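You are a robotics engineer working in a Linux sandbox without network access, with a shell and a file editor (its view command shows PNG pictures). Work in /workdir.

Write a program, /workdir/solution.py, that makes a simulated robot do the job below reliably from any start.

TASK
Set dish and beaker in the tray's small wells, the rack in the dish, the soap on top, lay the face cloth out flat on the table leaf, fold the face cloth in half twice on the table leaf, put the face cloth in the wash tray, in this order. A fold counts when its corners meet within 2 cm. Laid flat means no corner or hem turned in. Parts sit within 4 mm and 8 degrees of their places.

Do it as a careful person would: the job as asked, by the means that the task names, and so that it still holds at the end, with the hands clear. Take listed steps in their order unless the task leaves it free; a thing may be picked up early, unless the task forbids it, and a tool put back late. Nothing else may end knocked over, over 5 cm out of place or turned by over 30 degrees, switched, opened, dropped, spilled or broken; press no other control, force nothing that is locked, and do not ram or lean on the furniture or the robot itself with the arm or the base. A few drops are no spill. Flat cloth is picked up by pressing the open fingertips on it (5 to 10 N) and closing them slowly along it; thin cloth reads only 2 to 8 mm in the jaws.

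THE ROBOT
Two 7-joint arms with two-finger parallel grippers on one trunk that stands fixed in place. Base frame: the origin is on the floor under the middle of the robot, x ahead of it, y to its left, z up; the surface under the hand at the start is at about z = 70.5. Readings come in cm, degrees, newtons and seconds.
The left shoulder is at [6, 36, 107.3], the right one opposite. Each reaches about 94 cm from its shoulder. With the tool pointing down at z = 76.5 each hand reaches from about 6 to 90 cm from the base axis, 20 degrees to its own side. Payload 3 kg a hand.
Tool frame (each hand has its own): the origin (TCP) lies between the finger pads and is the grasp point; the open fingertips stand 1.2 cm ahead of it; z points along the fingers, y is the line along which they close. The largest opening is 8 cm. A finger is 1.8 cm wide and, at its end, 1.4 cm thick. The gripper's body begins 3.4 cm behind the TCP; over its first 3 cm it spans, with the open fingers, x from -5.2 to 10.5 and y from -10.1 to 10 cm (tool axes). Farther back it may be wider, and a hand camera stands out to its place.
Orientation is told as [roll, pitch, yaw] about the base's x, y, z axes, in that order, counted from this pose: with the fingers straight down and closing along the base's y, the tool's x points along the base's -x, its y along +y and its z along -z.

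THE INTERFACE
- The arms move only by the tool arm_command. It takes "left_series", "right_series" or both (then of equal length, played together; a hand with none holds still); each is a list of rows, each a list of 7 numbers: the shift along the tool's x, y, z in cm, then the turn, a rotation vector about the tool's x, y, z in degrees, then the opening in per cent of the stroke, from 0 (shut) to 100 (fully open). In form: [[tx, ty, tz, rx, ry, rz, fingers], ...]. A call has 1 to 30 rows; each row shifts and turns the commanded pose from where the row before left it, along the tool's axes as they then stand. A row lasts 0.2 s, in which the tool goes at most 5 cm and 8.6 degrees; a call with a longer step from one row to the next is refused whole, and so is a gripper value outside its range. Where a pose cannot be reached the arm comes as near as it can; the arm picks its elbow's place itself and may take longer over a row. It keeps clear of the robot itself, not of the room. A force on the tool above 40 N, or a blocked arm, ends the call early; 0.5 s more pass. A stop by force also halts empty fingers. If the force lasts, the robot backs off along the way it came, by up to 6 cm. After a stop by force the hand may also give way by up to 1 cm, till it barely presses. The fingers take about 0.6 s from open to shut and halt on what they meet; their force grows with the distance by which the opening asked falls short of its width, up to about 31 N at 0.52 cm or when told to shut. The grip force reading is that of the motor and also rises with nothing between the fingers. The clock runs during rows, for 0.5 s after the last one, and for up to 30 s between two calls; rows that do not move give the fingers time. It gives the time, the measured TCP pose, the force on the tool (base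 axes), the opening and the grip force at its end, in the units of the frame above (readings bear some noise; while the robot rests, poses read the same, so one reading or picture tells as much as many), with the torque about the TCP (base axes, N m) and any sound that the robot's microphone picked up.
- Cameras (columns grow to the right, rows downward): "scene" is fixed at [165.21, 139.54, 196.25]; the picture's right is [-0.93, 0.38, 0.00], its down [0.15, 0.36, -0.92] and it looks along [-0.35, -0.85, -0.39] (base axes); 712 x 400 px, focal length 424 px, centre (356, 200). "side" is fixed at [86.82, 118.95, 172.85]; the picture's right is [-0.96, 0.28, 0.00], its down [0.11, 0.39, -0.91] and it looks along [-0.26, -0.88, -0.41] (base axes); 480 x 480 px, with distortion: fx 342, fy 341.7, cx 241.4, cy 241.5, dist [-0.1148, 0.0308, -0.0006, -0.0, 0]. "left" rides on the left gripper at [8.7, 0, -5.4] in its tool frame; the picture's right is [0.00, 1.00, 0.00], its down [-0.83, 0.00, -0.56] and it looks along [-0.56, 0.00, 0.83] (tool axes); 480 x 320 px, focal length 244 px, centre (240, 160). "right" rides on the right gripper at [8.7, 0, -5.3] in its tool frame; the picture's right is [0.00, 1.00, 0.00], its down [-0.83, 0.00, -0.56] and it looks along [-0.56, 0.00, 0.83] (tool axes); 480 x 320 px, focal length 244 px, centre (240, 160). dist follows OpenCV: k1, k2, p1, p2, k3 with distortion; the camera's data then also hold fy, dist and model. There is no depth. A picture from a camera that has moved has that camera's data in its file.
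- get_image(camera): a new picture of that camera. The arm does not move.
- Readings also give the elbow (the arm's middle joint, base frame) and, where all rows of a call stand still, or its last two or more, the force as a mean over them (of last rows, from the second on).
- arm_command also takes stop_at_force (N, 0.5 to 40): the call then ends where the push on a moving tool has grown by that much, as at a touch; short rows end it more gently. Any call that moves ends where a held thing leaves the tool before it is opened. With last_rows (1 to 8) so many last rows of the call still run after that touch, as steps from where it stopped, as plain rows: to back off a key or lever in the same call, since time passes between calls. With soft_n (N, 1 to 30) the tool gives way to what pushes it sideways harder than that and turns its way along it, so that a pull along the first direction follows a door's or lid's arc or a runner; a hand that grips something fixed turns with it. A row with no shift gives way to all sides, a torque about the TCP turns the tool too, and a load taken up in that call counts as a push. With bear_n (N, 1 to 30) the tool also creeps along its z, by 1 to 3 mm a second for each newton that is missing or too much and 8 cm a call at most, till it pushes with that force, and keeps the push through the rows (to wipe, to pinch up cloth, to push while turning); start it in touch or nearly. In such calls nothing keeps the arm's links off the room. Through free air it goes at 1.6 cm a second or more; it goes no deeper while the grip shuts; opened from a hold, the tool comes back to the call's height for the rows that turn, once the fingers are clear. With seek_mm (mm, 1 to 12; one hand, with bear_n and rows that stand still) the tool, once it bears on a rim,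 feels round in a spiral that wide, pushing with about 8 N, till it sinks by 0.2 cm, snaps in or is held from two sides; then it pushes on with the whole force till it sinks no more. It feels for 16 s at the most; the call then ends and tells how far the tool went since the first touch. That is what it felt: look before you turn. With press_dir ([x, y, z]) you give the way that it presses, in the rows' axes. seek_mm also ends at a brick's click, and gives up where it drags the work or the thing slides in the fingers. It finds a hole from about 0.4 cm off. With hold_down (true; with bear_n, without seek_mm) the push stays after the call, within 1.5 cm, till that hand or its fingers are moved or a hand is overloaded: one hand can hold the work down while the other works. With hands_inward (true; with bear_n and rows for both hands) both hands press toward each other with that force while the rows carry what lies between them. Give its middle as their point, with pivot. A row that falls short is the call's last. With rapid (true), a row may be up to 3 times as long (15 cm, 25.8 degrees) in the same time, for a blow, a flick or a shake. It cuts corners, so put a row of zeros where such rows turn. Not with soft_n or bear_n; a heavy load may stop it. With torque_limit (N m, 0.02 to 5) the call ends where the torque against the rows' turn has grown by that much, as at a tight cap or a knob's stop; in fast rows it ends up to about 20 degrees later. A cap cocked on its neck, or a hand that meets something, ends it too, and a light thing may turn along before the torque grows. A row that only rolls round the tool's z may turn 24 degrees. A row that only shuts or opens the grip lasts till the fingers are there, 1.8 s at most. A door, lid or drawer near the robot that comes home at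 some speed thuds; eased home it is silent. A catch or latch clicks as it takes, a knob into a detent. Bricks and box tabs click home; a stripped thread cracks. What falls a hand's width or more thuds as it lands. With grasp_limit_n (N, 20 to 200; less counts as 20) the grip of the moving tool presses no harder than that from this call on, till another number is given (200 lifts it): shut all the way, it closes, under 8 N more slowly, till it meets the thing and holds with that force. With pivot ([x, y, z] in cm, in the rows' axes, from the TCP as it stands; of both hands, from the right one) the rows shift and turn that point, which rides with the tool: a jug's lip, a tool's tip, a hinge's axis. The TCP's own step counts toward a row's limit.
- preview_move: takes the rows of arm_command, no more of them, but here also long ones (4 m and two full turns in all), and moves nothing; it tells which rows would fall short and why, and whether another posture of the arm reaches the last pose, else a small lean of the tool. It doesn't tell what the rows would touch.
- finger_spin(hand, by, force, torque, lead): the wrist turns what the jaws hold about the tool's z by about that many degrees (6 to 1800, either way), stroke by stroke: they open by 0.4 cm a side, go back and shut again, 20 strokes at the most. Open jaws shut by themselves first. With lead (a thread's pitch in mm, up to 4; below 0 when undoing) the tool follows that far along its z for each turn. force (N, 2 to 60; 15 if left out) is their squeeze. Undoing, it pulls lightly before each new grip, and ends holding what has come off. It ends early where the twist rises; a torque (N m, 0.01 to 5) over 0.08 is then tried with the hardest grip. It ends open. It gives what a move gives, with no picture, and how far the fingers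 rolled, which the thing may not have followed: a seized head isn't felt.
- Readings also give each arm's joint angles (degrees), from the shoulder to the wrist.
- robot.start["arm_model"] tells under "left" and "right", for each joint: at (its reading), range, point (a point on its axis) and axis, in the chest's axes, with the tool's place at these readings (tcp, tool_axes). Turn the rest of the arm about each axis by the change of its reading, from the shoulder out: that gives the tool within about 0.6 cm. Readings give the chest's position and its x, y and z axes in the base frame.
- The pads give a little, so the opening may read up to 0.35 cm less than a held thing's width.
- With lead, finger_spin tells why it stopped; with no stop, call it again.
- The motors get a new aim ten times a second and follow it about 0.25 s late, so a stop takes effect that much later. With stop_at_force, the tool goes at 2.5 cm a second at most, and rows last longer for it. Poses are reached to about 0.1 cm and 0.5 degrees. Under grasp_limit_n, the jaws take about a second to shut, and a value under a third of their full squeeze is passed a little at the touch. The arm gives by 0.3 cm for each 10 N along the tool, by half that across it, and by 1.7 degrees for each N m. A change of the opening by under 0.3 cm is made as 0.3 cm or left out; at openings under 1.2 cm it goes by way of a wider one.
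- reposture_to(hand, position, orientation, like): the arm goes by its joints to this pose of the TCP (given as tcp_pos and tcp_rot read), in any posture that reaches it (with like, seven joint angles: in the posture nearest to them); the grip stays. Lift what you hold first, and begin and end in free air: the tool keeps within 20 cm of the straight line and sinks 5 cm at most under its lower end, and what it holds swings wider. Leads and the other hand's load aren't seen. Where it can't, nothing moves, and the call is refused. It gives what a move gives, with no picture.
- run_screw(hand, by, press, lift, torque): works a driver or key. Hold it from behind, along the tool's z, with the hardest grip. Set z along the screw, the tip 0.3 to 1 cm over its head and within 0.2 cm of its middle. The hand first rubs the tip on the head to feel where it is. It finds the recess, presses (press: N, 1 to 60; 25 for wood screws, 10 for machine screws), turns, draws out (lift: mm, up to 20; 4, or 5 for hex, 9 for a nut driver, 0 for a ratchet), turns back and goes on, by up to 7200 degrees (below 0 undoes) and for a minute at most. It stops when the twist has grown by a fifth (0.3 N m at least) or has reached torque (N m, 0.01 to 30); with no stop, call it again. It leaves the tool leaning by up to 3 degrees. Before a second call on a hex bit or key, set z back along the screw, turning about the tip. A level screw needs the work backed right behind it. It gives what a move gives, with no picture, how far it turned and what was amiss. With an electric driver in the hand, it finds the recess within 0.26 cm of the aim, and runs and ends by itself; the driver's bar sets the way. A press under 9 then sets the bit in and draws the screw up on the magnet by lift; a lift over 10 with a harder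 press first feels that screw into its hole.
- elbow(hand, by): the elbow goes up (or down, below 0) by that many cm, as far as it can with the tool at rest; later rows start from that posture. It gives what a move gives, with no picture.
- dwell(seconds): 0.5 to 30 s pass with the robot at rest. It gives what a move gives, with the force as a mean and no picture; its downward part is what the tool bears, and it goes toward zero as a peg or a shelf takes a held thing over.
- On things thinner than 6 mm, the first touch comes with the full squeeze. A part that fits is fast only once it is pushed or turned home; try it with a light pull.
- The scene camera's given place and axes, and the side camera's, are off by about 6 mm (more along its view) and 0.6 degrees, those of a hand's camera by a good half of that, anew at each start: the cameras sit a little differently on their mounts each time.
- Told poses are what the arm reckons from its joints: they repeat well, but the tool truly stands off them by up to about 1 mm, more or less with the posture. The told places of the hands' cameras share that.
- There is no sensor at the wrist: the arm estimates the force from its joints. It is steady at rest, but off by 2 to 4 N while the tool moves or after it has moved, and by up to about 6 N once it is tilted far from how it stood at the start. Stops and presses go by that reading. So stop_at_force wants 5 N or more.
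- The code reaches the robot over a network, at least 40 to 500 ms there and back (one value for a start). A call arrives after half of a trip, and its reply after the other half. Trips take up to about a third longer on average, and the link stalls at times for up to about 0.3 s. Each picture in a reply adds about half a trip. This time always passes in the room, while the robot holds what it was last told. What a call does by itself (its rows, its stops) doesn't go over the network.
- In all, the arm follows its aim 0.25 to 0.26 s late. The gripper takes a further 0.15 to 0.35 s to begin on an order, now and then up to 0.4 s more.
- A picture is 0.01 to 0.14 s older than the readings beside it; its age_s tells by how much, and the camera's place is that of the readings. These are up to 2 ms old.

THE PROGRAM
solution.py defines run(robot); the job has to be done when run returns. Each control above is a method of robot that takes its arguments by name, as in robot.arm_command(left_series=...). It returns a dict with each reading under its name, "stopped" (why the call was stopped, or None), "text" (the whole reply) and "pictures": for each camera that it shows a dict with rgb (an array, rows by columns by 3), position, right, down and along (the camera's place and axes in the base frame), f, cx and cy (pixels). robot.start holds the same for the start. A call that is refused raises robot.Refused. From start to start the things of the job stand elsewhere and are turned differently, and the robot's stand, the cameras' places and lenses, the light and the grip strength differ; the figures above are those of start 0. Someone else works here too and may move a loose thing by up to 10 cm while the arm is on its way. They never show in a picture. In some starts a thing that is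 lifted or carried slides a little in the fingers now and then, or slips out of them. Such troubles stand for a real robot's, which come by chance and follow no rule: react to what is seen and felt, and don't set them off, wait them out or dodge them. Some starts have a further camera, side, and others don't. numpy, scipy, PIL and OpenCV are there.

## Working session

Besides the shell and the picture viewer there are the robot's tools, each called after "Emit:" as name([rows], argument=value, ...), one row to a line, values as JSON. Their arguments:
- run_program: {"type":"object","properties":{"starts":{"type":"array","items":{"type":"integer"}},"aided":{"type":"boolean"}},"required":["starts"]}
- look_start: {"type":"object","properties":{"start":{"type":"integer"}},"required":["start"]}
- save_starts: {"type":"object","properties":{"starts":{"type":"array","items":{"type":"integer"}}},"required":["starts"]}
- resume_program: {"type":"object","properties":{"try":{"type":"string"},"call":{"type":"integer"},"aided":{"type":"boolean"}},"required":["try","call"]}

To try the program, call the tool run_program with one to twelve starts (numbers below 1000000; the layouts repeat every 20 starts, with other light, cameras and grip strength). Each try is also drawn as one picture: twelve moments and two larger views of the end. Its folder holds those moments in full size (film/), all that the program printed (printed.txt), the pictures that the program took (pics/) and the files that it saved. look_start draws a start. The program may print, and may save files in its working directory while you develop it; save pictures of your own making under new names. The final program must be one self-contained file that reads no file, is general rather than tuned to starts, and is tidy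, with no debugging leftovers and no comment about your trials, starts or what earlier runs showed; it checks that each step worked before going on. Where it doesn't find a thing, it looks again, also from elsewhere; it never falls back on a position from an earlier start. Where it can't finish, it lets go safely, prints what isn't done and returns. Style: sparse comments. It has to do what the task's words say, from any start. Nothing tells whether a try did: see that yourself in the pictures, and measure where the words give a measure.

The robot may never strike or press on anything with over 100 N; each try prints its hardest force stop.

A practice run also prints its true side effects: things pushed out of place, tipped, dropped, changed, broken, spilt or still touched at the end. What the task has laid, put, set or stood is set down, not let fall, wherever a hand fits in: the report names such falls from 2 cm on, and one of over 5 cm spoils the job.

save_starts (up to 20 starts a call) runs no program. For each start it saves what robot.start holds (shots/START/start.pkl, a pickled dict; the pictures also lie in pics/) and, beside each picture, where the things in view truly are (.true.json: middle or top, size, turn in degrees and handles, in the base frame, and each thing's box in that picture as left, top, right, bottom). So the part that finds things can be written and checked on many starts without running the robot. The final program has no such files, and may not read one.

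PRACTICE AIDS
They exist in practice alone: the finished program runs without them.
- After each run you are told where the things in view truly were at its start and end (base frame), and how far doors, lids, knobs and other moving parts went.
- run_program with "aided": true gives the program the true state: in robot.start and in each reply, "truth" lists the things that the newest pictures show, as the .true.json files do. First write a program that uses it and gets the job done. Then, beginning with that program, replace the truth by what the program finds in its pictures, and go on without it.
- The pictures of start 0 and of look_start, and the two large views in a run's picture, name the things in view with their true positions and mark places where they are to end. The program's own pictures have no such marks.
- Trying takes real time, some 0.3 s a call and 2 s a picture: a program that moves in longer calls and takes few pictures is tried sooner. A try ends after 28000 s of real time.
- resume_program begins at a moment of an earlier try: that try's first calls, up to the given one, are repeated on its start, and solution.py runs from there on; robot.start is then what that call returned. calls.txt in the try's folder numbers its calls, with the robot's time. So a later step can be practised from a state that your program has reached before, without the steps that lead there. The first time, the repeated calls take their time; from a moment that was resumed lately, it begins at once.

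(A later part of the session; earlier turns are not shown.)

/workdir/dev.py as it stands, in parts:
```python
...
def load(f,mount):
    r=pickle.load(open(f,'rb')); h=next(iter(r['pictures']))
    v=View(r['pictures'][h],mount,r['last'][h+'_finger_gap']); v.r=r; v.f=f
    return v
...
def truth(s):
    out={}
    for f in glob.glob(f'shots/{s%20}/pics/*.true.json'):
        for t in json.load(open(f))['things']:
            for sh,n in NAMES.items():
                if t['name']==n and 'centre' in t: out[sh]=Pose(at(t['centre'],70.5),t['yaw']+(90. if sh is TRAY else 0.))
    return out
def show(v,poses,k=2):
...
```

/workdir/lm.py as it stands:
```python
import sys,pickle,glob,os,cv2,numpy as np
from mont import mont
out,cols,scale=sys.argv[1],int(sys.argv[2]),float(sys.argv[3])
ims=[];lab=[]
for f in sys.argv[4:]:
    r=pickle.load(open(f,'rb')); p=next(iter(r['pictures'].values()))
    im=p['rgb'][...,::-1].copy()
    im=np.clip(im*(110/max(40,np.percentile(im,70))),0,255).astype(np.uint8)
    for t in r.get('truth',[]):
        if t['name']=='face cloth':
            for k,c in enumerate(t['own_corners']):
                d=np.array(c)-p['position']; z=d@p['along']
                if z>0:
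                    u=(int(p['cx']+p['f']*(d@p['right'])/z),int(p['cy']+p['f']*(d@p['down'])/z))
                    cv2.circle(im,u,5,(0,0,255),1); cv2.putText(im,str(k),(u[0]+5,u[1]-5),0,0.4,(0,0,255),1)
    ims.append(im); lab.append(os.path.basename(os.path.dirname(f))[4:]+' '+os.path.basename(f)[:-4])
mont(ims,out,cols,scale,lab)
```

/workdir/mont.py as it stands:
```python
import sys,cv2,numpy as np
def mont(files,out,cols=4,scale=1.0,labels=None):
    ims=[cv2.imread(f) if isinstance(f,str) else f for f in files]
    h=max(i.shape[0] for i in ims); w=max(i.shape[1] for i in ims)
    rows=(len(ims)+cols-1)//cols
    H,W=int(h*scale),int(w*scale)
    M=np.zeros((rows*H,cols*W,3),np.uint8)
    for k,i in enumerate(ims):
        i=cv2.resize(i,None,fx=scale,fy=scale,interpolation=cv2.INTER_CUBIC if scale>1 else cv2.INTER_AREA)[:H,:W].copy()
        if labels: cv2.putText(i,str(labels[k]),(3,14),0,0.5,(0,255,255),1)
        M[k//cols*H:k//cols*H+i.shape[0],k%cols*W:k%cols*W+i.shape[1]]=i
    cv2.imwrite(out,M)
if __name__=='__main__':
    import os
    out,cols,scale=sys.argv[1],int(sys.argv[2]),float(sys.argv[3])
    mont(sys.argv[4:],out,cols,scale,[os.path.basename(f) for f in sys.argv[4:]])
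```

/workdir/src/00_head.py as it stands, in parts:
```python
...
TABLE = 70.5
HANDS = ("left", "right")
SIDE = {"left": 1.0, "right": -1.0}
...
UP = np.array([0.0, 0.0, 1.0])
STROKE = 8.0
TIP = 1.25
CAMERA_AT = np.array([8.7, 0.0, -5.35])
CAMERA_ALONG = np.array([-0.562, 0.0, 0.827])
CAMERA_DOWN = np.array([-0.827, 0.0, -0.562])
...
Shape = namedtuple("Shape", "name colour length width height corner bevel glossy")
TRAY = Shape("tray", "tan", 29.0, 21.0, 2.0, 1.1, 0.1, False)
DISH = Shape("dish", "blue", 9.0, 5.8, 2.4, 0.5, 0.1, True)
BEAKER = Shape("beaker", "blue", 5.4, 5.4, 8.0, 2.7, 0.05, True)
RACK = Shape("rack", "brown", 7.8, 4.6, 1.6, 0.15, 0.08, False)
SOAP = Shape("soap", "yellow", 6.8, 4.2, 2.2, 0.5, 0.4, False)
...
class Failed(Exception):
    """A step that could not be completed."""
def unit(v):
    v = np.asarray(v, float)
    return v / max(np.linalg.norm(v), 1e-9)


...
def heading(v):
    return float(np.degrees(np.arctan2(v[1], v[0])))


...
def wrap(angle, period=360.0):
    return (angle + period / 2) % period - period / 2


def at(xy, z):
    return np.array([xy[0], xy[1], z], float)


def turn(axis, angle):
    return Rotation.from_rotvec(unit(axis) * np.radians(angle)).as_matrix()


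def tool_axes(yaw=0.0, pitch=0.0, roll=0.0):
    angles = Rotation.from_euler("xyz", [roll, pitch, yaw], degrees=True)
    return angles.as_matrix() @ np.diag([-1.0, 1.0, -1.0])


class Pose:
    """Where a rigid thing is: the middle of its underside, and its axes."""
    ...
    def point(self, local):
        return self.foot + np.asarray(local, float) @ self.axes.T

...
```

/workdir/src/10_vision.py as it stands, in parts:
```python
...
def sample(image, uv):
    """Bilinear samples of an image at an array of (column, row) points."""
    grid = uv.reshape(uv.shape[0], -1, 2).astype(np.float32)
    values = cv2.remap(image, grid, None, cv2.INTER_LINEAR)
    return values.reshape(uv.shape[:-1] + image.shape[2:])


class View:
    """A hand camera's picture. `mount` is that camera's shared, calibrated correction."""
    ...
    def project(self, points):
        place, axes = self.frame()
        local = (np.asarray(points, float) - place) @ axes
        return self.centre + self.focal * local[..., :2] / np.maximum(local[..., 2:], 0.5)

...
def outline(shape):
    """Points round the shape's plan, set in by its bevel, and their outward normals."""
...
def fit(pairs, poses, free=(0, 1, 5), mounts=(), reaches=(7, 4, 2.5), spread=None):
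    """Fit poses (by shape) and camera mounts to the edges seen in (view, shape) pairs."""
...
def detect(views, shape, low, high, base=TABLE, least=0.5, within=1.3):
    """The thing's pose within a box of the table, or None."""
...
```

View /workdir/v/a.png

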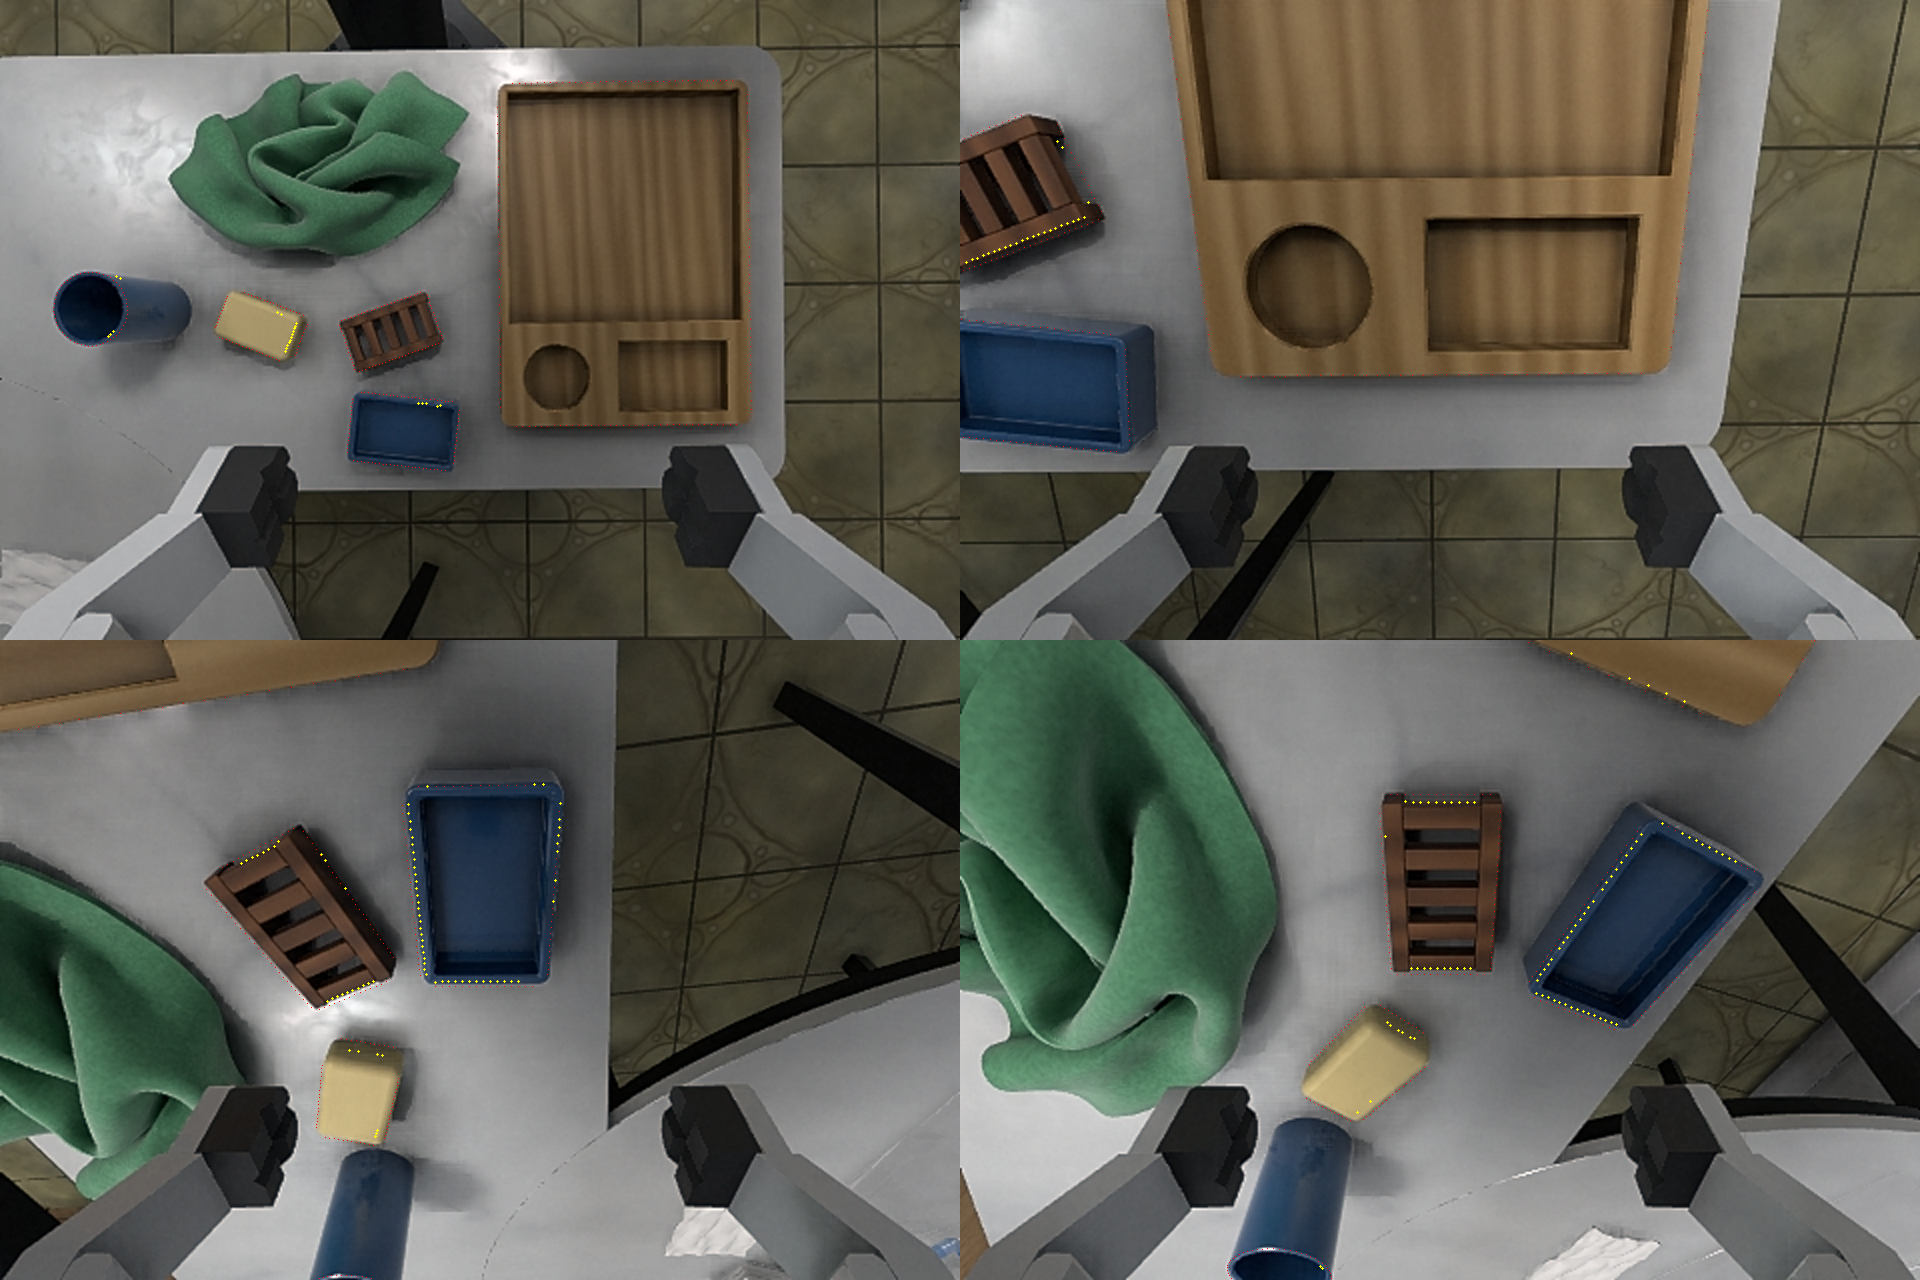

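View /workdir/v/w10.png

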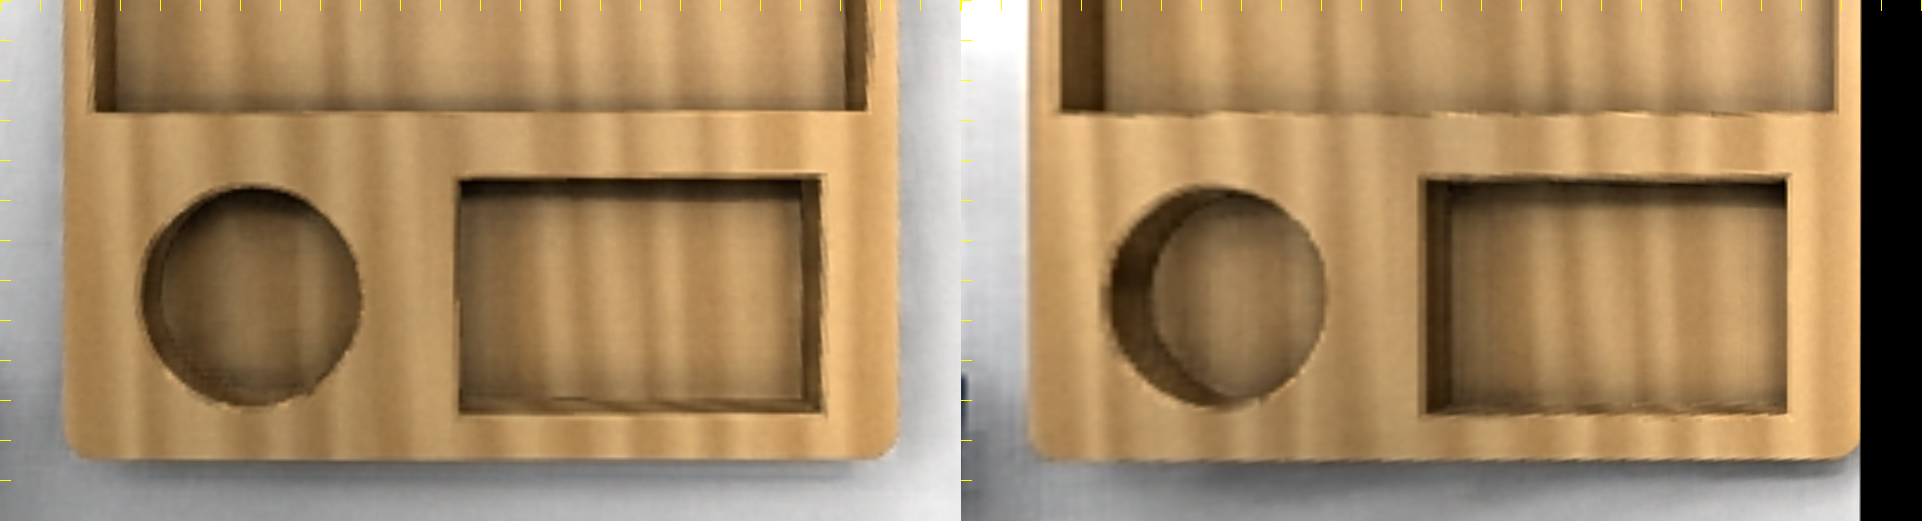

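```bash
cd /workdir
cat > src/20_motion.py <<'E'
# ---------------------------------------------------------------- arms

def shoulder(hand):
    return np.array([6.0, 36.0 * SIDE[hand], 107.3])


def twist(hand, position, axes):
    """The tool's yaw, unwrapped to the side on which the wrist joint can get there."""
    middle = heading(position - shoulder(hand)) - 45 * SIDE[hand]
    return middle + wrap(heading(axes[:, 1]) - 90 - middle)


def strain(hand, position, axes):
    """Below 0 where the arm reaches the pose with room to spare; grows with the shortfall."""
    z = axes[:, 2]
    flange = position - 20.7 * z
    back = shoulder(hand) - flange
    stretch = np.linalg.norm(back - 8.8 * unit(back - (back @ z) * z))
    roll = twist(hand, position, axes) - heading(position - shoulder(hand)) + 45 * SIDE[hand]
    return max(stretch - 69.0, 24.0 - stretch, (abs(roll) - 148) / 3)


def blend(hand, start, end, share):
    """A pose part of the way between two, turning the way round that the wrist allows."""
    yaws = [twist(hand, *pose) for pose in (start, end)]
    first, last = (turn(UP, -yaw) @ pose[1] for yaw, pose in zip(yaws, (start, end)))
    swing = Rotation.from_matrix(last @ first.T).as_rotvec()
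    lean = Rotation.from_rotvec(share * swing).as_matrix()
    axes = turn(UP, yaws[0] + share * (yaws[1] - yaws[0])) @ lean @ first
    return start[0] + share * (end[0] - start[0]), axes


def angle_between(first, second):
    return float(np.degrees(Rotation.from_matrix(first.T @ second).magnitude()))


def camera_pose(target, yaw, pitch, distance):
    """The tool pose that shows a point a little above the picture's middle."""
    axes = tool_axes(yaw, pitch)
    camera = target - distance * (axes @ (CAMERA_ALONG - 0.12 * CAMERA_DOWN))
    return camera - axes @ CAMERA_AT, axes


class Arms:
    """Moves, grips and pictures in base coordinates."""

    def __init__(self, robot):
        self.robot = robot
        self.state = dict(robot.start)
        self.opening = {hand: self.gap(hand) for hand in HANDS}
        self.mounts = {hand: np.zeros(6) for hand in HANDS}

    def pose(self, hand):
        roll, pitch, yaw = self.state[hand + "_tcp_rot"]
        return np.array(self.state[hand + "_tcp_pos"], float), tool_axes(yaw, pitch, roll)

    def gap(self, hand):
        return self.state[hand + "_finger_gap"]

    def force(self, hand):
        return np.array(self.state[hand + "_force"], float)

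    def look(self, hand):
        picture = self.robot.get_image(camera=hand)["pictures"][hand]
        return View(picture, self.mounts[hand], self.gap(hand))

    def send(self, rows, **options):
        """Play rows; False if something ended them early."""
        for first in range(0, len(next(iter(rows.values()))), 30):
            series = {hand + "_series": r[first:first + 30] for hand, r in rows.items()}
            try:
                self.state.update(self.robot.arm_command(**series, **options))
            except self.robot.Refused as refusal:
                raise Failed(f"a move was refused: {refusal}")
            if self.state["stopped"]:
                return False
        return True

    def percent(self, hand):
        return float(np.clip(100 * self.opening[hand] / STROKE, 0, 100))

    def move(self, paths, speed=4.5, ease=1.0, settle=0, **options):
        """Take hands along equally long lists of poses, at `speed` cm a row.

        Returns whether they all arrived.
        """
        paths = {hand: [self.pose(hand)] + list(path) for hand, path in paths.items()}
        legs = 1e-3
        for hand, path in paths.items():
            legs = np.maximum(legs, [
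                max(np.linalg.norm(b[0] - a[0]) / speed,
                    angle_between(a[1], blend(hand, a, b, 0.1)[1]) / 0.75)
                for a, b in zip(path, path[1:])])
        knots = np.r_[0, np.cumsum(legs)]
        count = int(np.ceil(knots[-1] + ease))
        pace = np.minimum(1, np.minimum(np.arange(1, count + 1), np.arange(count, 0, -1)) / (ease + 1))
        while knots[-1] > pace.sum():
            pace = np.insert(pace, len(pace) // 2, min(1, pace.max() + 1 / (ease + 1)))
        places = np.interp(np.cumsum(pace) / pace.sum() * knots[-1], knots, np.arange(len(knots)))
        rows = {}
        for hand, path in paths.items():
            rows[hand], (position, axes) = [], path[0]
            for place in np.r_[places, [places[-1]] * settle]:
                leg = min(int(place), len(path) - 2)
                goal, goal_axes = blend(hand, path[leg], path[leg + 1], place - leg)
                spin = Rotation.from_matrix(axes.T @ goal_axes).as_rotvec(degrees=True)
                rows[hand].append([*map(float, (goal - position) @ axes), *map(float, spin),
                                   self.percent(hand)])
                position, axes = goal, goal_axes
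        return self.send(rows, **options) and all(
            np.linalg.norm(self.pose(hand)[0] - path[-1][0]) < 1.2
            and angle_between(self.pose(hand)[1], path[-1][1]) < 4 for hand, path in paths.items())

    def grip(self, openings, rows=3, **options):
        """Bring the fingers to these openings (cm) evenly over so many rows."""
        series = {hand: [] for hand in openings}
        for hand, opening in openings.items():
            for self.opening[hand] in np.linspace(self.gap(hand), opening, rows + 1)[1:]:
                series[hand].append([0.0] * 6 + [self.percent(hand)])
        return self.send(series, **options)

    def shift(self, shifts, **options):
        return self.move({hand: [(self.pose(hand)[0] + by, self.pose(hand)[1])]
                          for hand, by in shifts.items()}, **options)

    def travel(self, goals, height=TABLE + 13, **options):
        """Go to poses with empty hands, keeping above `height` on the way."""
        paths = {}
        for hand, (goal, goal_axes) in goals.items():
            position, axes = self.pose(hand)
            paths[hand] = [(at(position, max(position[2], height)), axes),
                           (at(goal, max(goal[2], height)), goal_axes), (goal, goal_axes)]
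        return self.move(paths, **options)


E
cat > src/devwrap.py <<'E'
import pickle, time, sys
_T0=time.time()
_look=Arms.look
def _tag():
    f=sys._getframe(2); n=[]
    while f and len(n)<2:
        if f.f_code.co_name not in('<lambda>','<listcomp>'): n.append(f.f_code.co_name)
        f=f.f_back
    return '-'.join(n[::-1])
def look(self,hand):
    r=dict(self.robot.get_image(camera=hand)); self.n=getattr(self,'n',-1)+1
    r['last']={k:v for k,v in self.state.items() if k not in('pictures','truth')}; r['mount']=self.mounts[hand].copy()
    r['truth']=[t for t in r.get('truth',[]) if t['name'] not in('cotton wipe','small drawer')]
    self.truth=r['truth']
    pickle.dump(r,open('L%03d_%s_%s.pkl'%(self.n,hand[0],_tag()),'wb'))
    log('look',self.n,hand,_tag(),[(t['own_corners'],t['lies_open'],t['top_z']) for t in r['truth'] if t['name']=='face cloth'] if CLOTHLOG[0] else '')
    return View(r['pictures'][hand],self.mounts[hand],self.gap(hand))
Arms.look=look
CLOTHLOG=[False]
_LOG=open('log.txt','a')
def log(*a):
    print(*[np.round(x,2).tolist() if isinstance(x,(np.ndarray,float)) else x for x in a],file=_LOG,flush=True)
_send=Arms.send
def send(self,rows,**o):
    ok=_send(self,rows,**o); s=self.state
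    log('  t%.0f'%s['clock'],_tag(),len(next(iter(rows.values()))),o or '',*[(h[0],s[h+'_tcp_pos'],s[h+'_tcp_rot'],s[h+'_force'],s[h+'_finger_gap']) for h in rows],(s['stopped'] or '')[:90],*[l for l in s['text'].split('\n') if any(k in l for k in('sound','short','heard','reach'))])
    return ok
Arms.send=send
def true_thing(arms,name,key='centre'):
    for t in arms.truth:
        if t['name']==name and key in t: return t
E
cat > src/e4.py <<'E'
def run(robot):
    a=Arms(robot); a.truth=robot.start['truth']
    T={s:Pose(at(true_thing(a,n)['centre'],TABLE),true_thing(a,n)['yaw']+(90. if s is TRAY else 0.)) for s,n in {TRAY:'wash tray',DISH:'soap dish',RACK:'soap rack',SOAP:'bar of soap',BEAKER:'beaker'}.items()}
    a.travel({'right':(np.array([42,-50,102.]),tool_axes(0)),'left':camera_pose(np.array([57,15,TABLE]),0,34,49)})
    V=[a.look('left')]
    c=T[TRAY].foot
    for off,yaw,pitch,d in(((4,0,0),0,20,30),((0,0,0),-90,20,30),((2,0,0),-170,5,34)):
        a.travel({'left':camera_pose(c+off,yaw,pitch,d)}); V.append(a.look('left'))
    tray=fit([(v,TRAY) for v in V],{TRAY:T[TRAY]},mounts=[a.mounts['left']],reaches=(10,5,3,2))[TRAY]
    print(tray.foot,tray.yaw,a.mounts['left'])
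    for s,loc,z,bite,rim in((BEAKER,(10.4,-5.7),71.1,3.0,72.5),(DISH,(10.4,4.04),71.1,1.2,72.5),(RACK,(10.4,4.04),71.5,0.85,73.5),(SOAP,(10.4,4.04),73.1,1.4,73.5)):
        p=T[s]; yaw=-90+wrap(p.yaw+90,180) if s is not BEAKER else -90
        a.opening['left']=STROKE
        a.travel({'left':(at(p.foot,TABLE+s.height+7),tool_axes(yaw))})
        v=a.look('left'); q=detect([v],s,p.foot-5,p.foot+5); print(s.name,q.foot-p.foot)
        zg=TABLE+s.height-bite+TIP
        a.opening['left']=s.width+1
        a.move({'left':[(at(q.foot,zg+bite+1.2),tool_axes(yaw))]}); a.look('left')
        a.move({'left':[(at(q.foot,zg),tool_axes(yaw))]},speed=.5,ease=0,stop_at_force=7); a.look('left')
        a.grip({'left':0},rows=5); a.look('left')
        g=tray.point([*loc,0]); dz=zg-TABLE
        a.move({'left':[(at(q.foot,81+dz),tool_axes(yaw)),(at(g,81+dz),tool_axes(-90)),(at(g,rim+2.5+dz),tool_axes(-90))]},speed=3); a.look('left')
        a.move({'left':[(at(g,rim+1+dz),tool_axes(-90))]},speed=1); a.look('left')
        end=max(z+dz,rim+.1+TIP)
        a.move({'left':[(at(g,end),tool_axes(-90))]},speed=.25,ease=0,stop_at_force=6); a.look('left')
        print('end',end,a.pose('left')[0],a.force('left'),a.gap('left'))
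        a.grip({'left':s.width+1},rows=3); a.look('left')
        a.shift({'left':UP*3}); a.look('left')
        a.opening['left']=STROKE
        a.shift({'left':UP*6}); a.look('left')
E
cat src/00_head.py src/10_vision.py src/20_motion.py src/devwrap.py src/e4.py > solution.py
```

```text
(no output)
```

Emit:
run_program(starts=[7,5], aided=true)

```text
start 7: the program ran to its end; ended at 102 s after 88 calls; force stops 0; side effects: none; picture: runs/005_start7/film.png
truly, at the start (base frame, cm): soap dish middle [74.1, 12.9, 71.7], turned -83.0 degrees; soap rack middle [68.9, -9.9, 71.3], turned 80.0 degrees; bar of soap middle [66.0, 1.8, 71.6], turned -69.0 degrees; beaker middle [64.3, 11.8, 74.5], turned -82.0 degrees; face cloth middle [52.6, 4.3, 72.4], its own corners [[49.5, 14.5, 70.8], [44.9, 4.6, 70.8], [54.5, -9.8, 70.8], [55.0, 15.6, 72.5]], 34% lying open; table leaf top [60.5, -14.5, 70.5], turned -90.0 degrees; wash tray top [55.5, 31.5, 71.1], turned -90.0 degrees; wash tray middle [59.5, 31.5, 71.5], turned -90.0 degrees
truly, at the end (base frame, cm): soap dish middle [70.0, 35.5, 72.3], turned -90.0 degrees; soap rack middle [69.9, 35.5, 73.1], turned 90.0 degrees; bar of soap middle [69.9, 35.7, 75.0], turned -90.0 degrees; beaker middle [70.0, 25.8, 75.1], turned -82.0 degrees; face cloth middle [52.6, 4.3, 72.4], its own corners [[49.5, 14.5, 70.8], [44.9, 4.6, 70.8], [54.5, -9.8, 70.8], [55.0, 15.6, 72.5]], 34% lying open; table leaf top [60.5, -14.5, 70.5], turned -90.0 degrees; wash tray top [55.5, 31.5, 71.1], turned -90.0 degrees; wash tray middle [59.5, 31.5, 71.5], turned -90.0 degrees
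[59.5593888  31.53431829 70.5       ] 0.0940144761674898 [ 0.0322401  -0.05321977  0.294316    0.42370903  0.05284917 -0.15298375]
beaker [0.05752177 0.00070213 0.        ]
end 77.35 [69.96 25.83 77.41] [0.5 0.6 0. ] 5.33
dish [ 9.51062479e-02 -1.30478689e-05  0.00000000e+00]
end 73.85 [69.98 35.57 73.87] [ 1.7  1.1 -0.3] 5.79
rack [0.10638256 0.0812091  0.        ]
end 74.85 [69.91 35.62 74.78] [-1.   1.4  3.3] 4.53
soap [0.09540368 0.00051552 0.        ]
end 75.14999999999999 [69.95 35.61 75.97] [0.4 1.  2. ] 4.16

start 5: the program ran to its end; ended at 99 s after 89 calls; force stops 3, the hardest at 49 N; side effects: none; picture: runs/005_start5/film.png
truly, at the start (base frame, cm): soap dish middle [69.0, 9.4, 71.7], turned -94.0 degrees; soap rack middle [67.4, -9.7, 71.3], turned -87.0 degrees; bar of soap middle [59.8, -10.7, 71.6], turned -98.0 degrees; beaker middle [60.5, 9.2, 74.5], turned -98.0 degrees; face cloth middle [47.4, -3.1, 72.5], its own corners [[42.3, 8.6, 70.8], [39.1, -3.6, 71.0], [51.5, -17.1, 70.8], [49.4, 6.2, 71.6]], 34% lying open; table leaf top [55.5, -19.5, 70.5], turned -90.0 degrees; wash tray top [50.5, 26.5, 71.1], turned -90.0 degrees; wash tray middle [54.5, 26.5, 71.5], turned -90.0 degrees; cotton wipe middle [84.0, -23.3, 70.7], its own corners [[79.9, -28.3, 70.6], [86.4, -29.0, 70.8], [88.0, -18.3, 70.6], [81.5, -17.6, 70.7]], 100% lying open; cotton wipe middle [87.6, -35.3, 72.6], its own corners [[88.0, -39.6, 72.4], [91.3, -33.8, 72.4], [91.4, -33.5, 72.6], [88.2, -39.3, 72.7]], 57% lying open; cotton wipe middle [87.2, -35.1, 72.1], its own corners [[86.7, -30.9, 72.1], [83.5, -36.7, 72.0], [83.4, -36.9, 72.2], [86.6, -31.1, 72.4]], 57% lying open; cotton wipe middle [87.5, -35.4, 71.5], its own corners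 [[88.1, -39.6, 71.4], [91.2, -33.8, 71.3], [91.3, -33.6, 71.6], [88.2, -39.4, 71.6]], 57% lying open
truly, at the end (base frame, cm): soap dish middle [64.8, 36.8, 72.3], turned -88.0 degrees; soap rack middle [66.9, -9.8, 71.3], turned -88.0 degrees; bar of soap middle [74.4, 19.6, 72.6], turned -93.0 degrees; beaker middle [65.2, 28.5, 74.9], turned -119.0 degrees; face cloth middle [47.4, -3.1, 72.5], its own corners [[42.3, 8.6, 70.8], [39.1, -3.6, 71.0], [51.5, -17.1, 70.8], [49.4, 6.2, 71.6]], 34% lying open; table leaf top [55.5, -19.5, 70.5], turned -90.0 degrees; wash tray top [50.5, 32.2, 71.1], turned -88.0 degrees; wash tray middle [54.5, 32.4, 71.5], turned -88.0 degrees
[54.46567895 26.49687364 70.5       ] -0.013142581940739546 [-0.01258927 -0.21433654 -0.35537013 -0.42120773 -0.21682561 -0.3281204 ]
beaker [-0.02446996  0.04447406  0.        ]
end 77.35 [64.84 20.74 77.37] [-1.3 -1.5  1. ] 5.31
dish [-0.01069833 -0.08229959  0.        ]
end 73.85 [64.85 30.55 73.82] [ 0.2 -1.3 -1. ] 5.78
rack [-0.03224004  0.10877896  0.        ]
end 74.85 [65.66 27.66 79.09] [-1.5 -1.7  1.3] 0.0
soap [-0.00472705 -0.03070131  0.        ]
end 75.14999999999999 [65.64 30.48 79.79] [ 0.3 -2.   0.4] 4.18
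```

```bash
cd /workdir; grep -v "^look" runs/005_start5/log.txt | sed -n '22,48p' | cut -c1-260; python3 lm.py v/a.png 6 0.66 $(ls runs/005_start7/L*.pkl | awk 'NR>4' | awk '{k=(NR-1)%10; if(k==1||k==3||k==5||k==6||k==7||k==8) print}')
```

```text
  t49 run-grip 3  ('l', [64.89, 30.57, 73.86], [-0.2, -0.5, -90.2], [-0.8, -1.9, 0.4], 6.76) 
  t50 shift-move 2  ('l', [64.77, 30.53, 76.75], [-0.2, -0.5, -90.2], [0.6, -0.9, -1.8], 6.76) 
  t52 shift-move 3  ('l', [64.74, 30.52, 82.88], [0.3, -0.3, -90.2], [-0.3, -1.2, -1.1], 7.98) 
  t55 travel-move 12  ('l', [67.49, -9.68, 78.98], [-0.2, 0.0, -86.9], [-0.1, -0.7, -0.2], 7.98) 
  t57 run-move 2  ('l', [67.34, -9.56, 74.53], [-0.2, 0.0, -86.9], [-0.7, -1.1, 1.0], 5.56) 
  t58 run-move 5 {'stop_at_force': 7} ('l', [67.35, -9.58, 72.52], [-0.2, 0.0, -87.0], [-0.7, -2.8, -0.2], 5.56) 
  t61 run-grip 5  ('l', [67.32, -9.62, 72.53], [-0.1, 0.1, -87.0], [-0.1, -1.2, -1.1], 4.51) 
  t63 run-move 20  ('l', [67.01, -5.17, 82.95], [0.3, -0.1, -87.4], [0.2, -2.4, -0.6], 0.38) stopped in row 6 (left hand): the held thing left the tool; the commanded pose is now the 
  t72 run-move 38  ('l', [65.62, 27.62, 79.06], [1.1, -0.2, -90.0], [-1.1, -0.8, 1.5], 0.0) stopped in row 7 (left hand): the force on the tool passed its limit at 45 N (the readings
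  t73 run-move 21 {'stop_at_force': 6} ('l', [65.66, 27.66, 79.09], [1.2, -0.3, -90.0], [-1.5, -1.7, 1.3], 0.0) stopped in row 3 (left hand): the force on the tool changed by as much as was asked; the c
  t75 run-grip 3  ('l', [65.63, 27.62, 79.01], [1.2, -0.2, -90.0], [0.3, -1.4, -0.3], 5.61) 
  t76 shift-move 2  ('l', [65.63, 27.65, 81.95], [1.1, -0.3, -90.0], [0.7, -2.4, -0.2], 5.61) 
  t78 shift-move 3  ('l', [65.6, 27.6, 88.03], [1.2, -0.3, -90.0], [-0.3, -2.9, -0.6], 8.0) 
  t81 travel-move 11  ('l', [59.77, -10.74, 79.7], [-0.1, 0.0, -97.8], [0.4, -1.0, 0.6], 8.0) 
  t82 run-move 3  ('l', [59.86, -10.65, 75.19], [-0.1, 0.0, -98.3], [1.7, -0.5, 0.1], 5.21) 
  t84 run-move 6 {'stop_at_force': 7} ('l', [59.78, -10.77, 72.55], [-0.1, 0.0, -97.8], [-0.6, -2.1, 1.0], 5.21) 
  t86 run-grip 5  ('l', [59.8, -10.76, 72.57], [-0.1, 0.0, -97.8], [-0.5, -2.1, 0.9], 4.16) 
  t91 run-move 21  ('l', [65.36, 30.47, 80.5], [0.8, 0.5, -90.0], [-1.1, -0.9, -1.6], 4.16) stopped in row 21 (left hand): the force on the tool passed its limit at 42 N (the reading
  t93 run-move 5  ('l', [65.65, 30.57, 79.99], [1.2, 0.8, -89.9], [0.5, -1.2, -2.1], 4.18) stopped in row 4 (left hand): the force on the tool passed its limit at 49 N (the readings
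  t95 run-move 20 {'stop_at_force': 6} ('l', [65.64, 30.48, 79.79], [1.1, 0.8, -89.9], [0.3, -2.0, 0.4], 4.18) stopped in row 4 (left hand): the force on the tool changed by as much as was asked; the c
  t96 run-grip 3  ('l', [65.6, 30.52, 79.8], [1.1, 0.8, -89.9], [-0.1, -1.8, -0.6], 5.17) 
  t98 shift-move 2  ('l', [65.63, 30.49, 82.76], [1.1, 0.8, -89.9], [-0.7, -1.3, -1.6], 5.17) 
  t99 shift-move 3  ('l', [65.7, 30.5, 88.78], [1.2, 0.8, -89.9], [-1.1, -1.6, -0.4], 7.98) 
```

View /workdir/v/a.png

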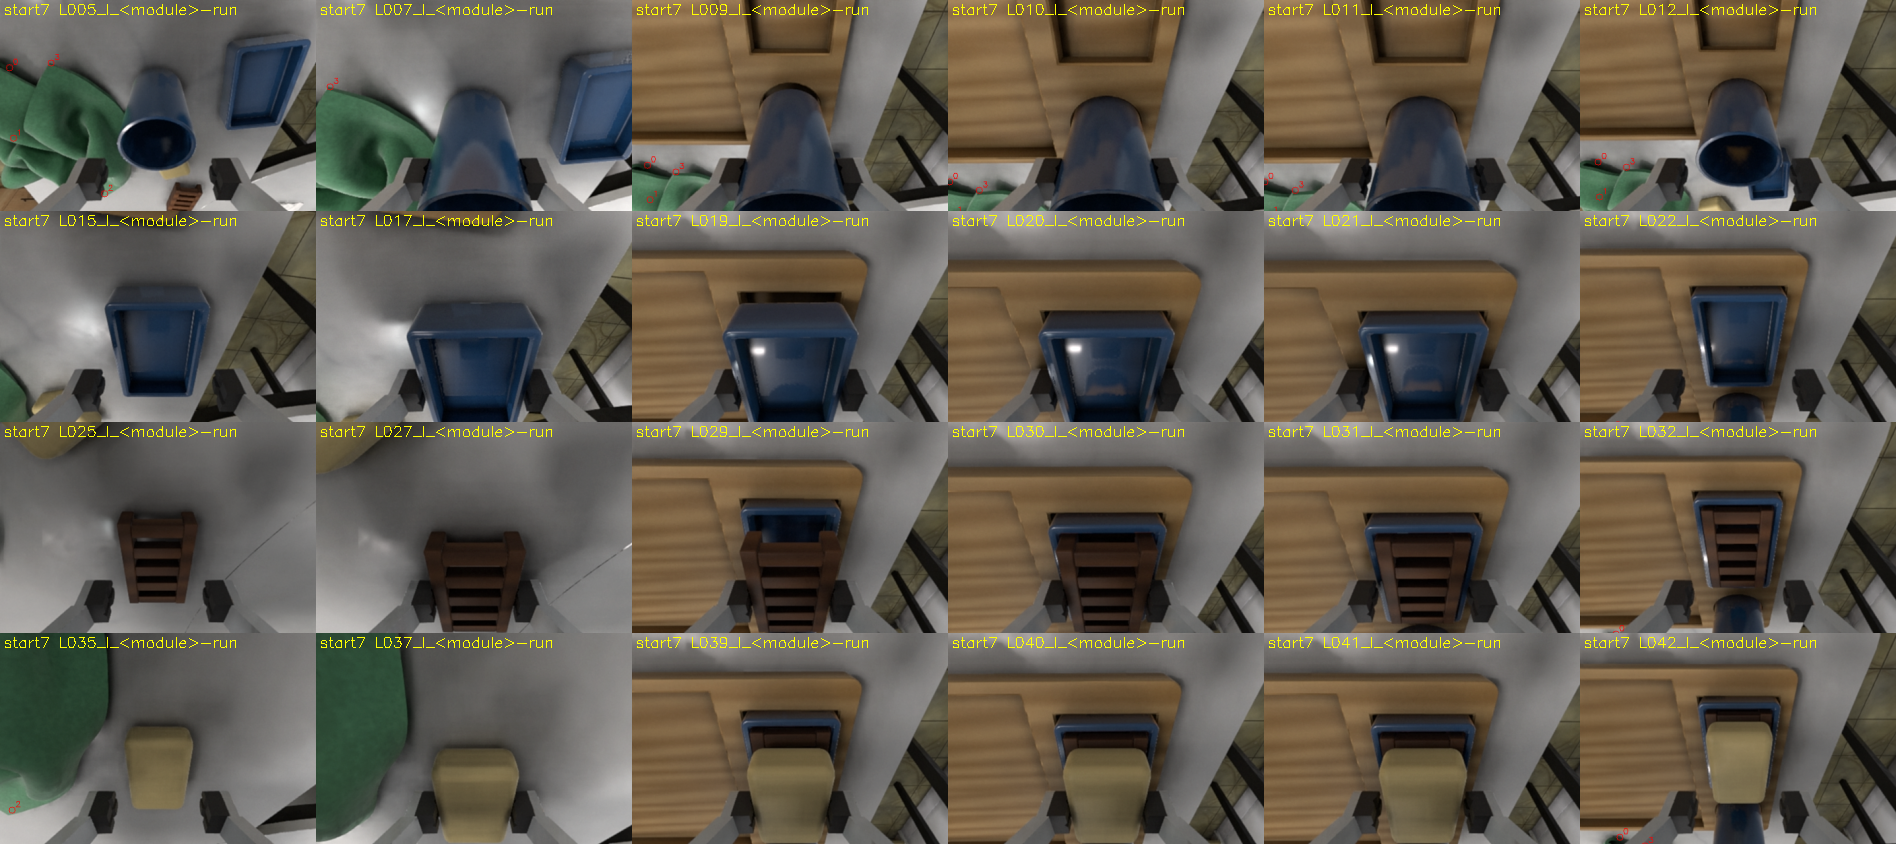

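```bash
cd /workdir
cat > t2.py <<'E'
from dev import *
exec(open('src/20_motion.py').read())
F=sorted(glob.glob('runs/005_start7/L*.pkl'))
m=pickle.load(open(F[-1],'rb'))['mount']
ims=[]
def wire(im,v,pts,col,k=2):
    for u in v.project(pts): cv2.circle(im,tuple(np.round((u+.5)*k-.5).astype(int).tolist()),0,col,-1)
tray=Pose([59.56,31.53,70.5],0.09)
for i,s,n in((9,BEAKER,'beaker'),(19,DISH,'soap dish'),(29,RACK,'soap rack'),(39,SOAP,'bar of soap')):
    v=load(F[i],m); t=[t for t in v.r['truth'] if t['name']==n][0]; print(t,v.r['last']['left_tcp_pos'],v.r['last']['left_tcp_rot'])
    tcp=np.array(v.r['last']['left_tcp_pos'])
    p=Pose(at(tcp,t['foot_top_z'][0]),v.r['last']['left_tcp_rot'][2])
    im=cv2.resize(np.clip(v.image[...,::-1]*160,0,255).astype(np.uint8),None,fx=2,fy=2,interpolation=cv2.INTER_CUBIC)
    pl,nn=outline(s); pl=pl+nn*s.bevel
    for z in(0,s.height): wire(im,v,p.point(np.c_[pl,np.full(len(pl),z)]),(0,0,255))
    for sh,c in((Shape('','',6,9.2,2,.01,0,0),(10.4,4.04)),(Shape('','',5.6,5.6,2,2.8,0,0),(10.4,-5.7)),(Shape('','',19.5,19.5,2,.01,0,0),(-4,0)),(TRAY,(0,0))):
        pl,nn=outline(sh); pl=pl+nn*sh.bevel+c
        wire(im,v,tray.point(np.c_[pl,np.full(len(pl),2)]),(0,255,0))
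    ims.append(im)
mont(ims,'v/a.png',2)
E
python3 t2.py
```

```text
{'name': 'beaker', 'centre': [69.9, 25.8, 77.5], 'size': [5.4, 5.4, 8.0], 'yaw': -82.0, 'tilt': 0, 'foot_top_z': [73.5, 81.5]} [69.94, 25.86, 79.66] [-0.2, -0.1, -90.1]
{'name': 'soap dish', 'centre': [69.9, 35.5, 74.7], 'size': [9.0, 5.8, 2.4], 'yaw': -89.0, 'tilt': 1, 'foot_top_z': [73.4, 75.9]} [69.92, 35.57, 75.93] [-0.2, -0.2, -90.1]
{'name': 'soap rack', 'centre': [69.9, 35.4, 75.4], 'size': [7.8, 4.6, 1.6], 'yaw': 91.0, 'tilt': 1, 'foot_top_z': [74.5, 76.2]} [69.96, 35.56, 76.5] [0.2, 0.1, -89.6]
{'name': 'bar of soap', 'centre': [69.9, 35.6, 75.6], 'size': [6.8, 4.2, 2.2], 'yaw': -90.0, 'tilt': 0, 'foot_top_z': [74.4, 76.7]} [69.93, 35.59, 76.58] [0.0, 0.3, -90.3]
```

View /workdir/v/a.png

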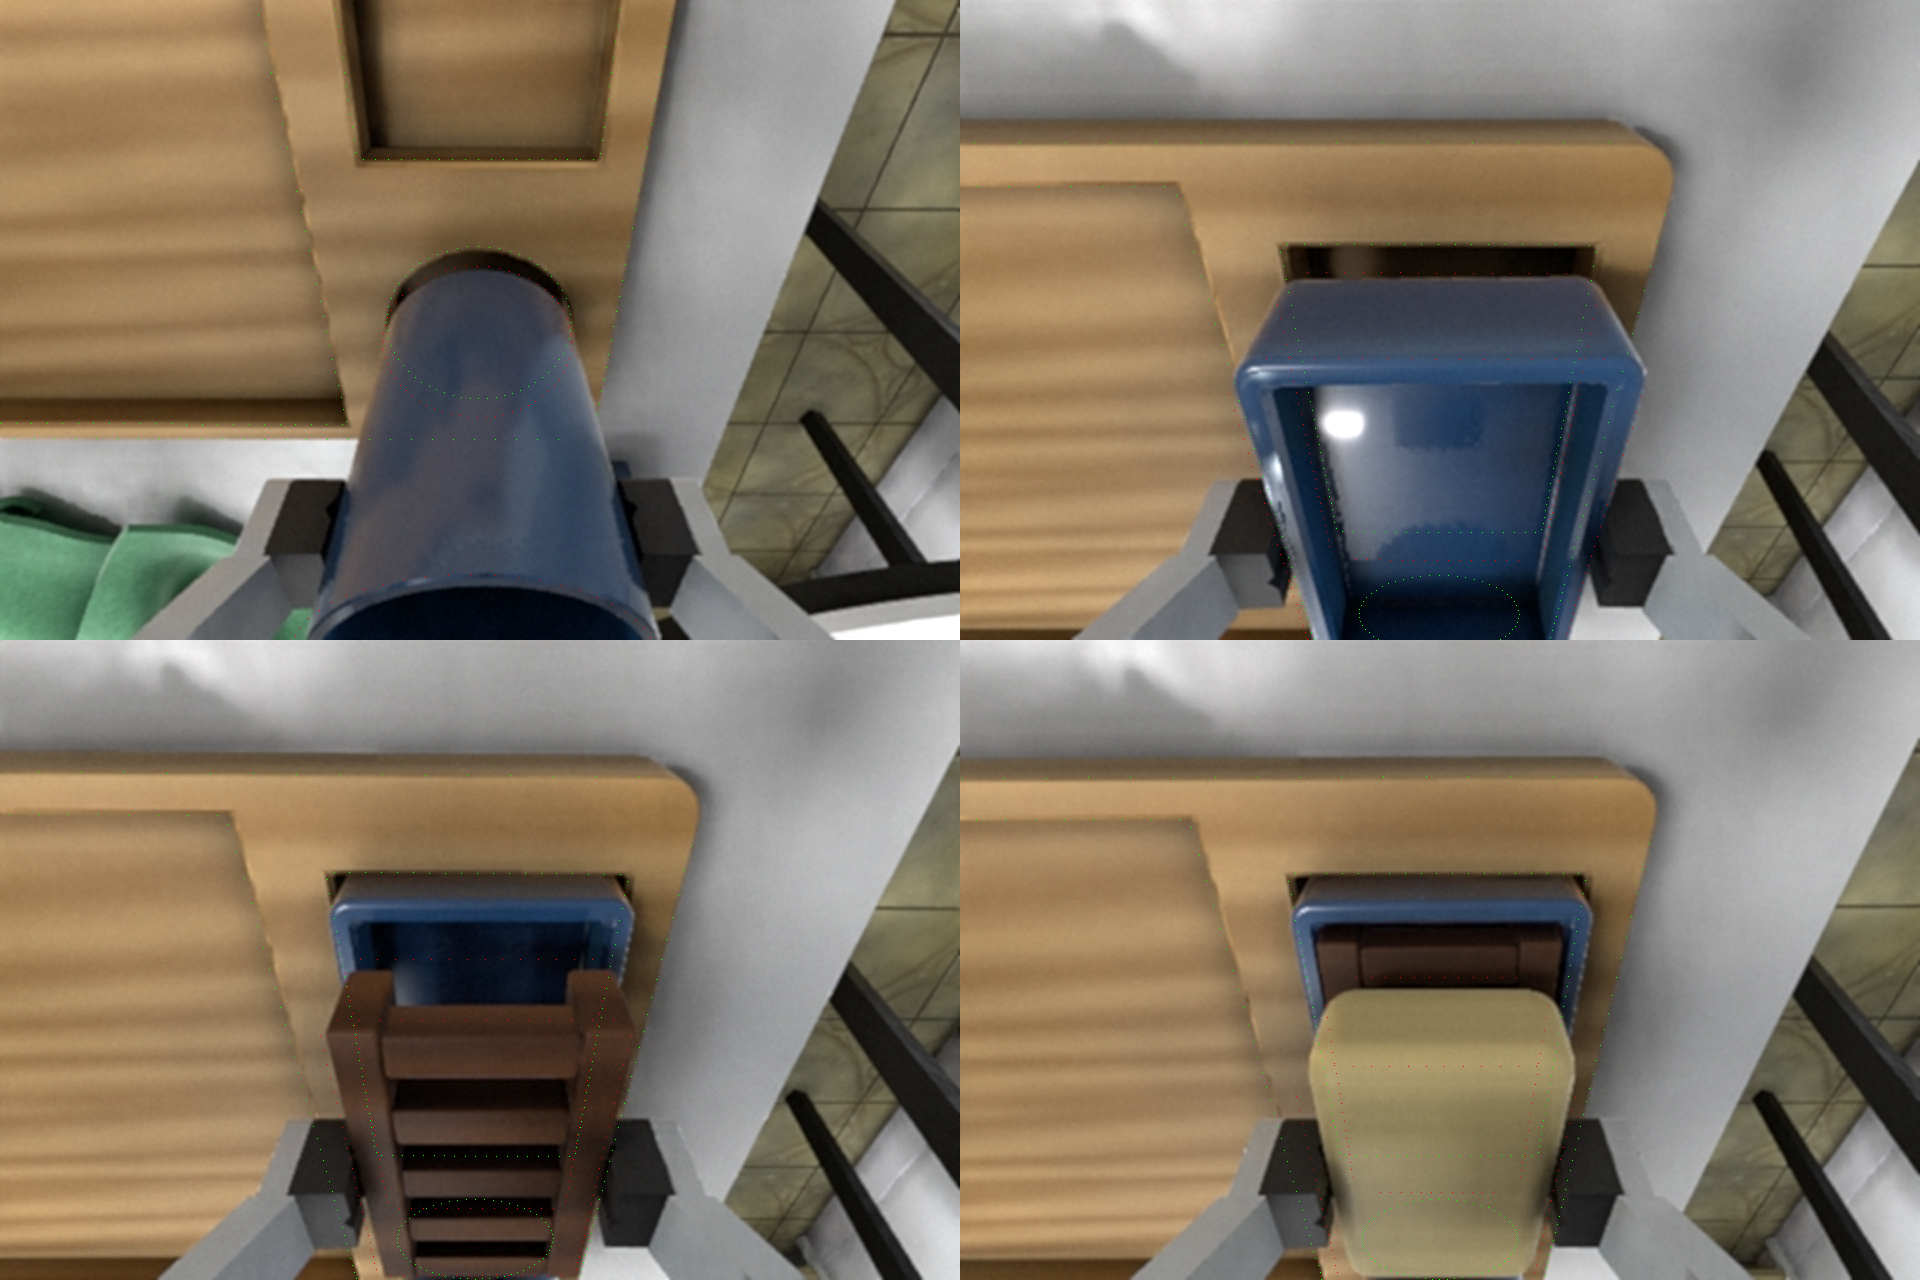

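```bash
cd /workdir; cat > t3.py <<'E'
from dev import *
ims=[]
for s in (10,17):
    m=np.zeros(6); V=[load(f,m) for f in sorted(glob.glob(f'runs/004_start{s}/L*.pkl'))]; T=truth(s)
    tr=fit([(V[i],TRAY) for i in range(7)],{TRAY:T[TRAY]},mounts=[m],reaches=(10,5,3,2))
    for sh,i in((RACK,9),(RACK,10),(DISH,7),(BEAKER,13)):
        p=detect([V[i]],sh,T[sh].foot-5,T[sh].foot+5)
        g=(np.indices((440,440)).transpose(1,2,0)-220)*0.025
        im=np.clip(sample(V[i].image,V[i].project(p.point(np.dstack([g,np.full((440,440),sh.height)]))))[...,::-1]*230,0,255).astype(np.uint8)
        for x in range(20,440,40): cv2.line(im,(0,x),(10,x),(0,255,255)); cv2.line(im,(x,0),(x,10),(0,255,255))
        ims.append(im)
mont(ims,'v/a.png',4)
E
python3 t3.py
```

```text
(no output)
```

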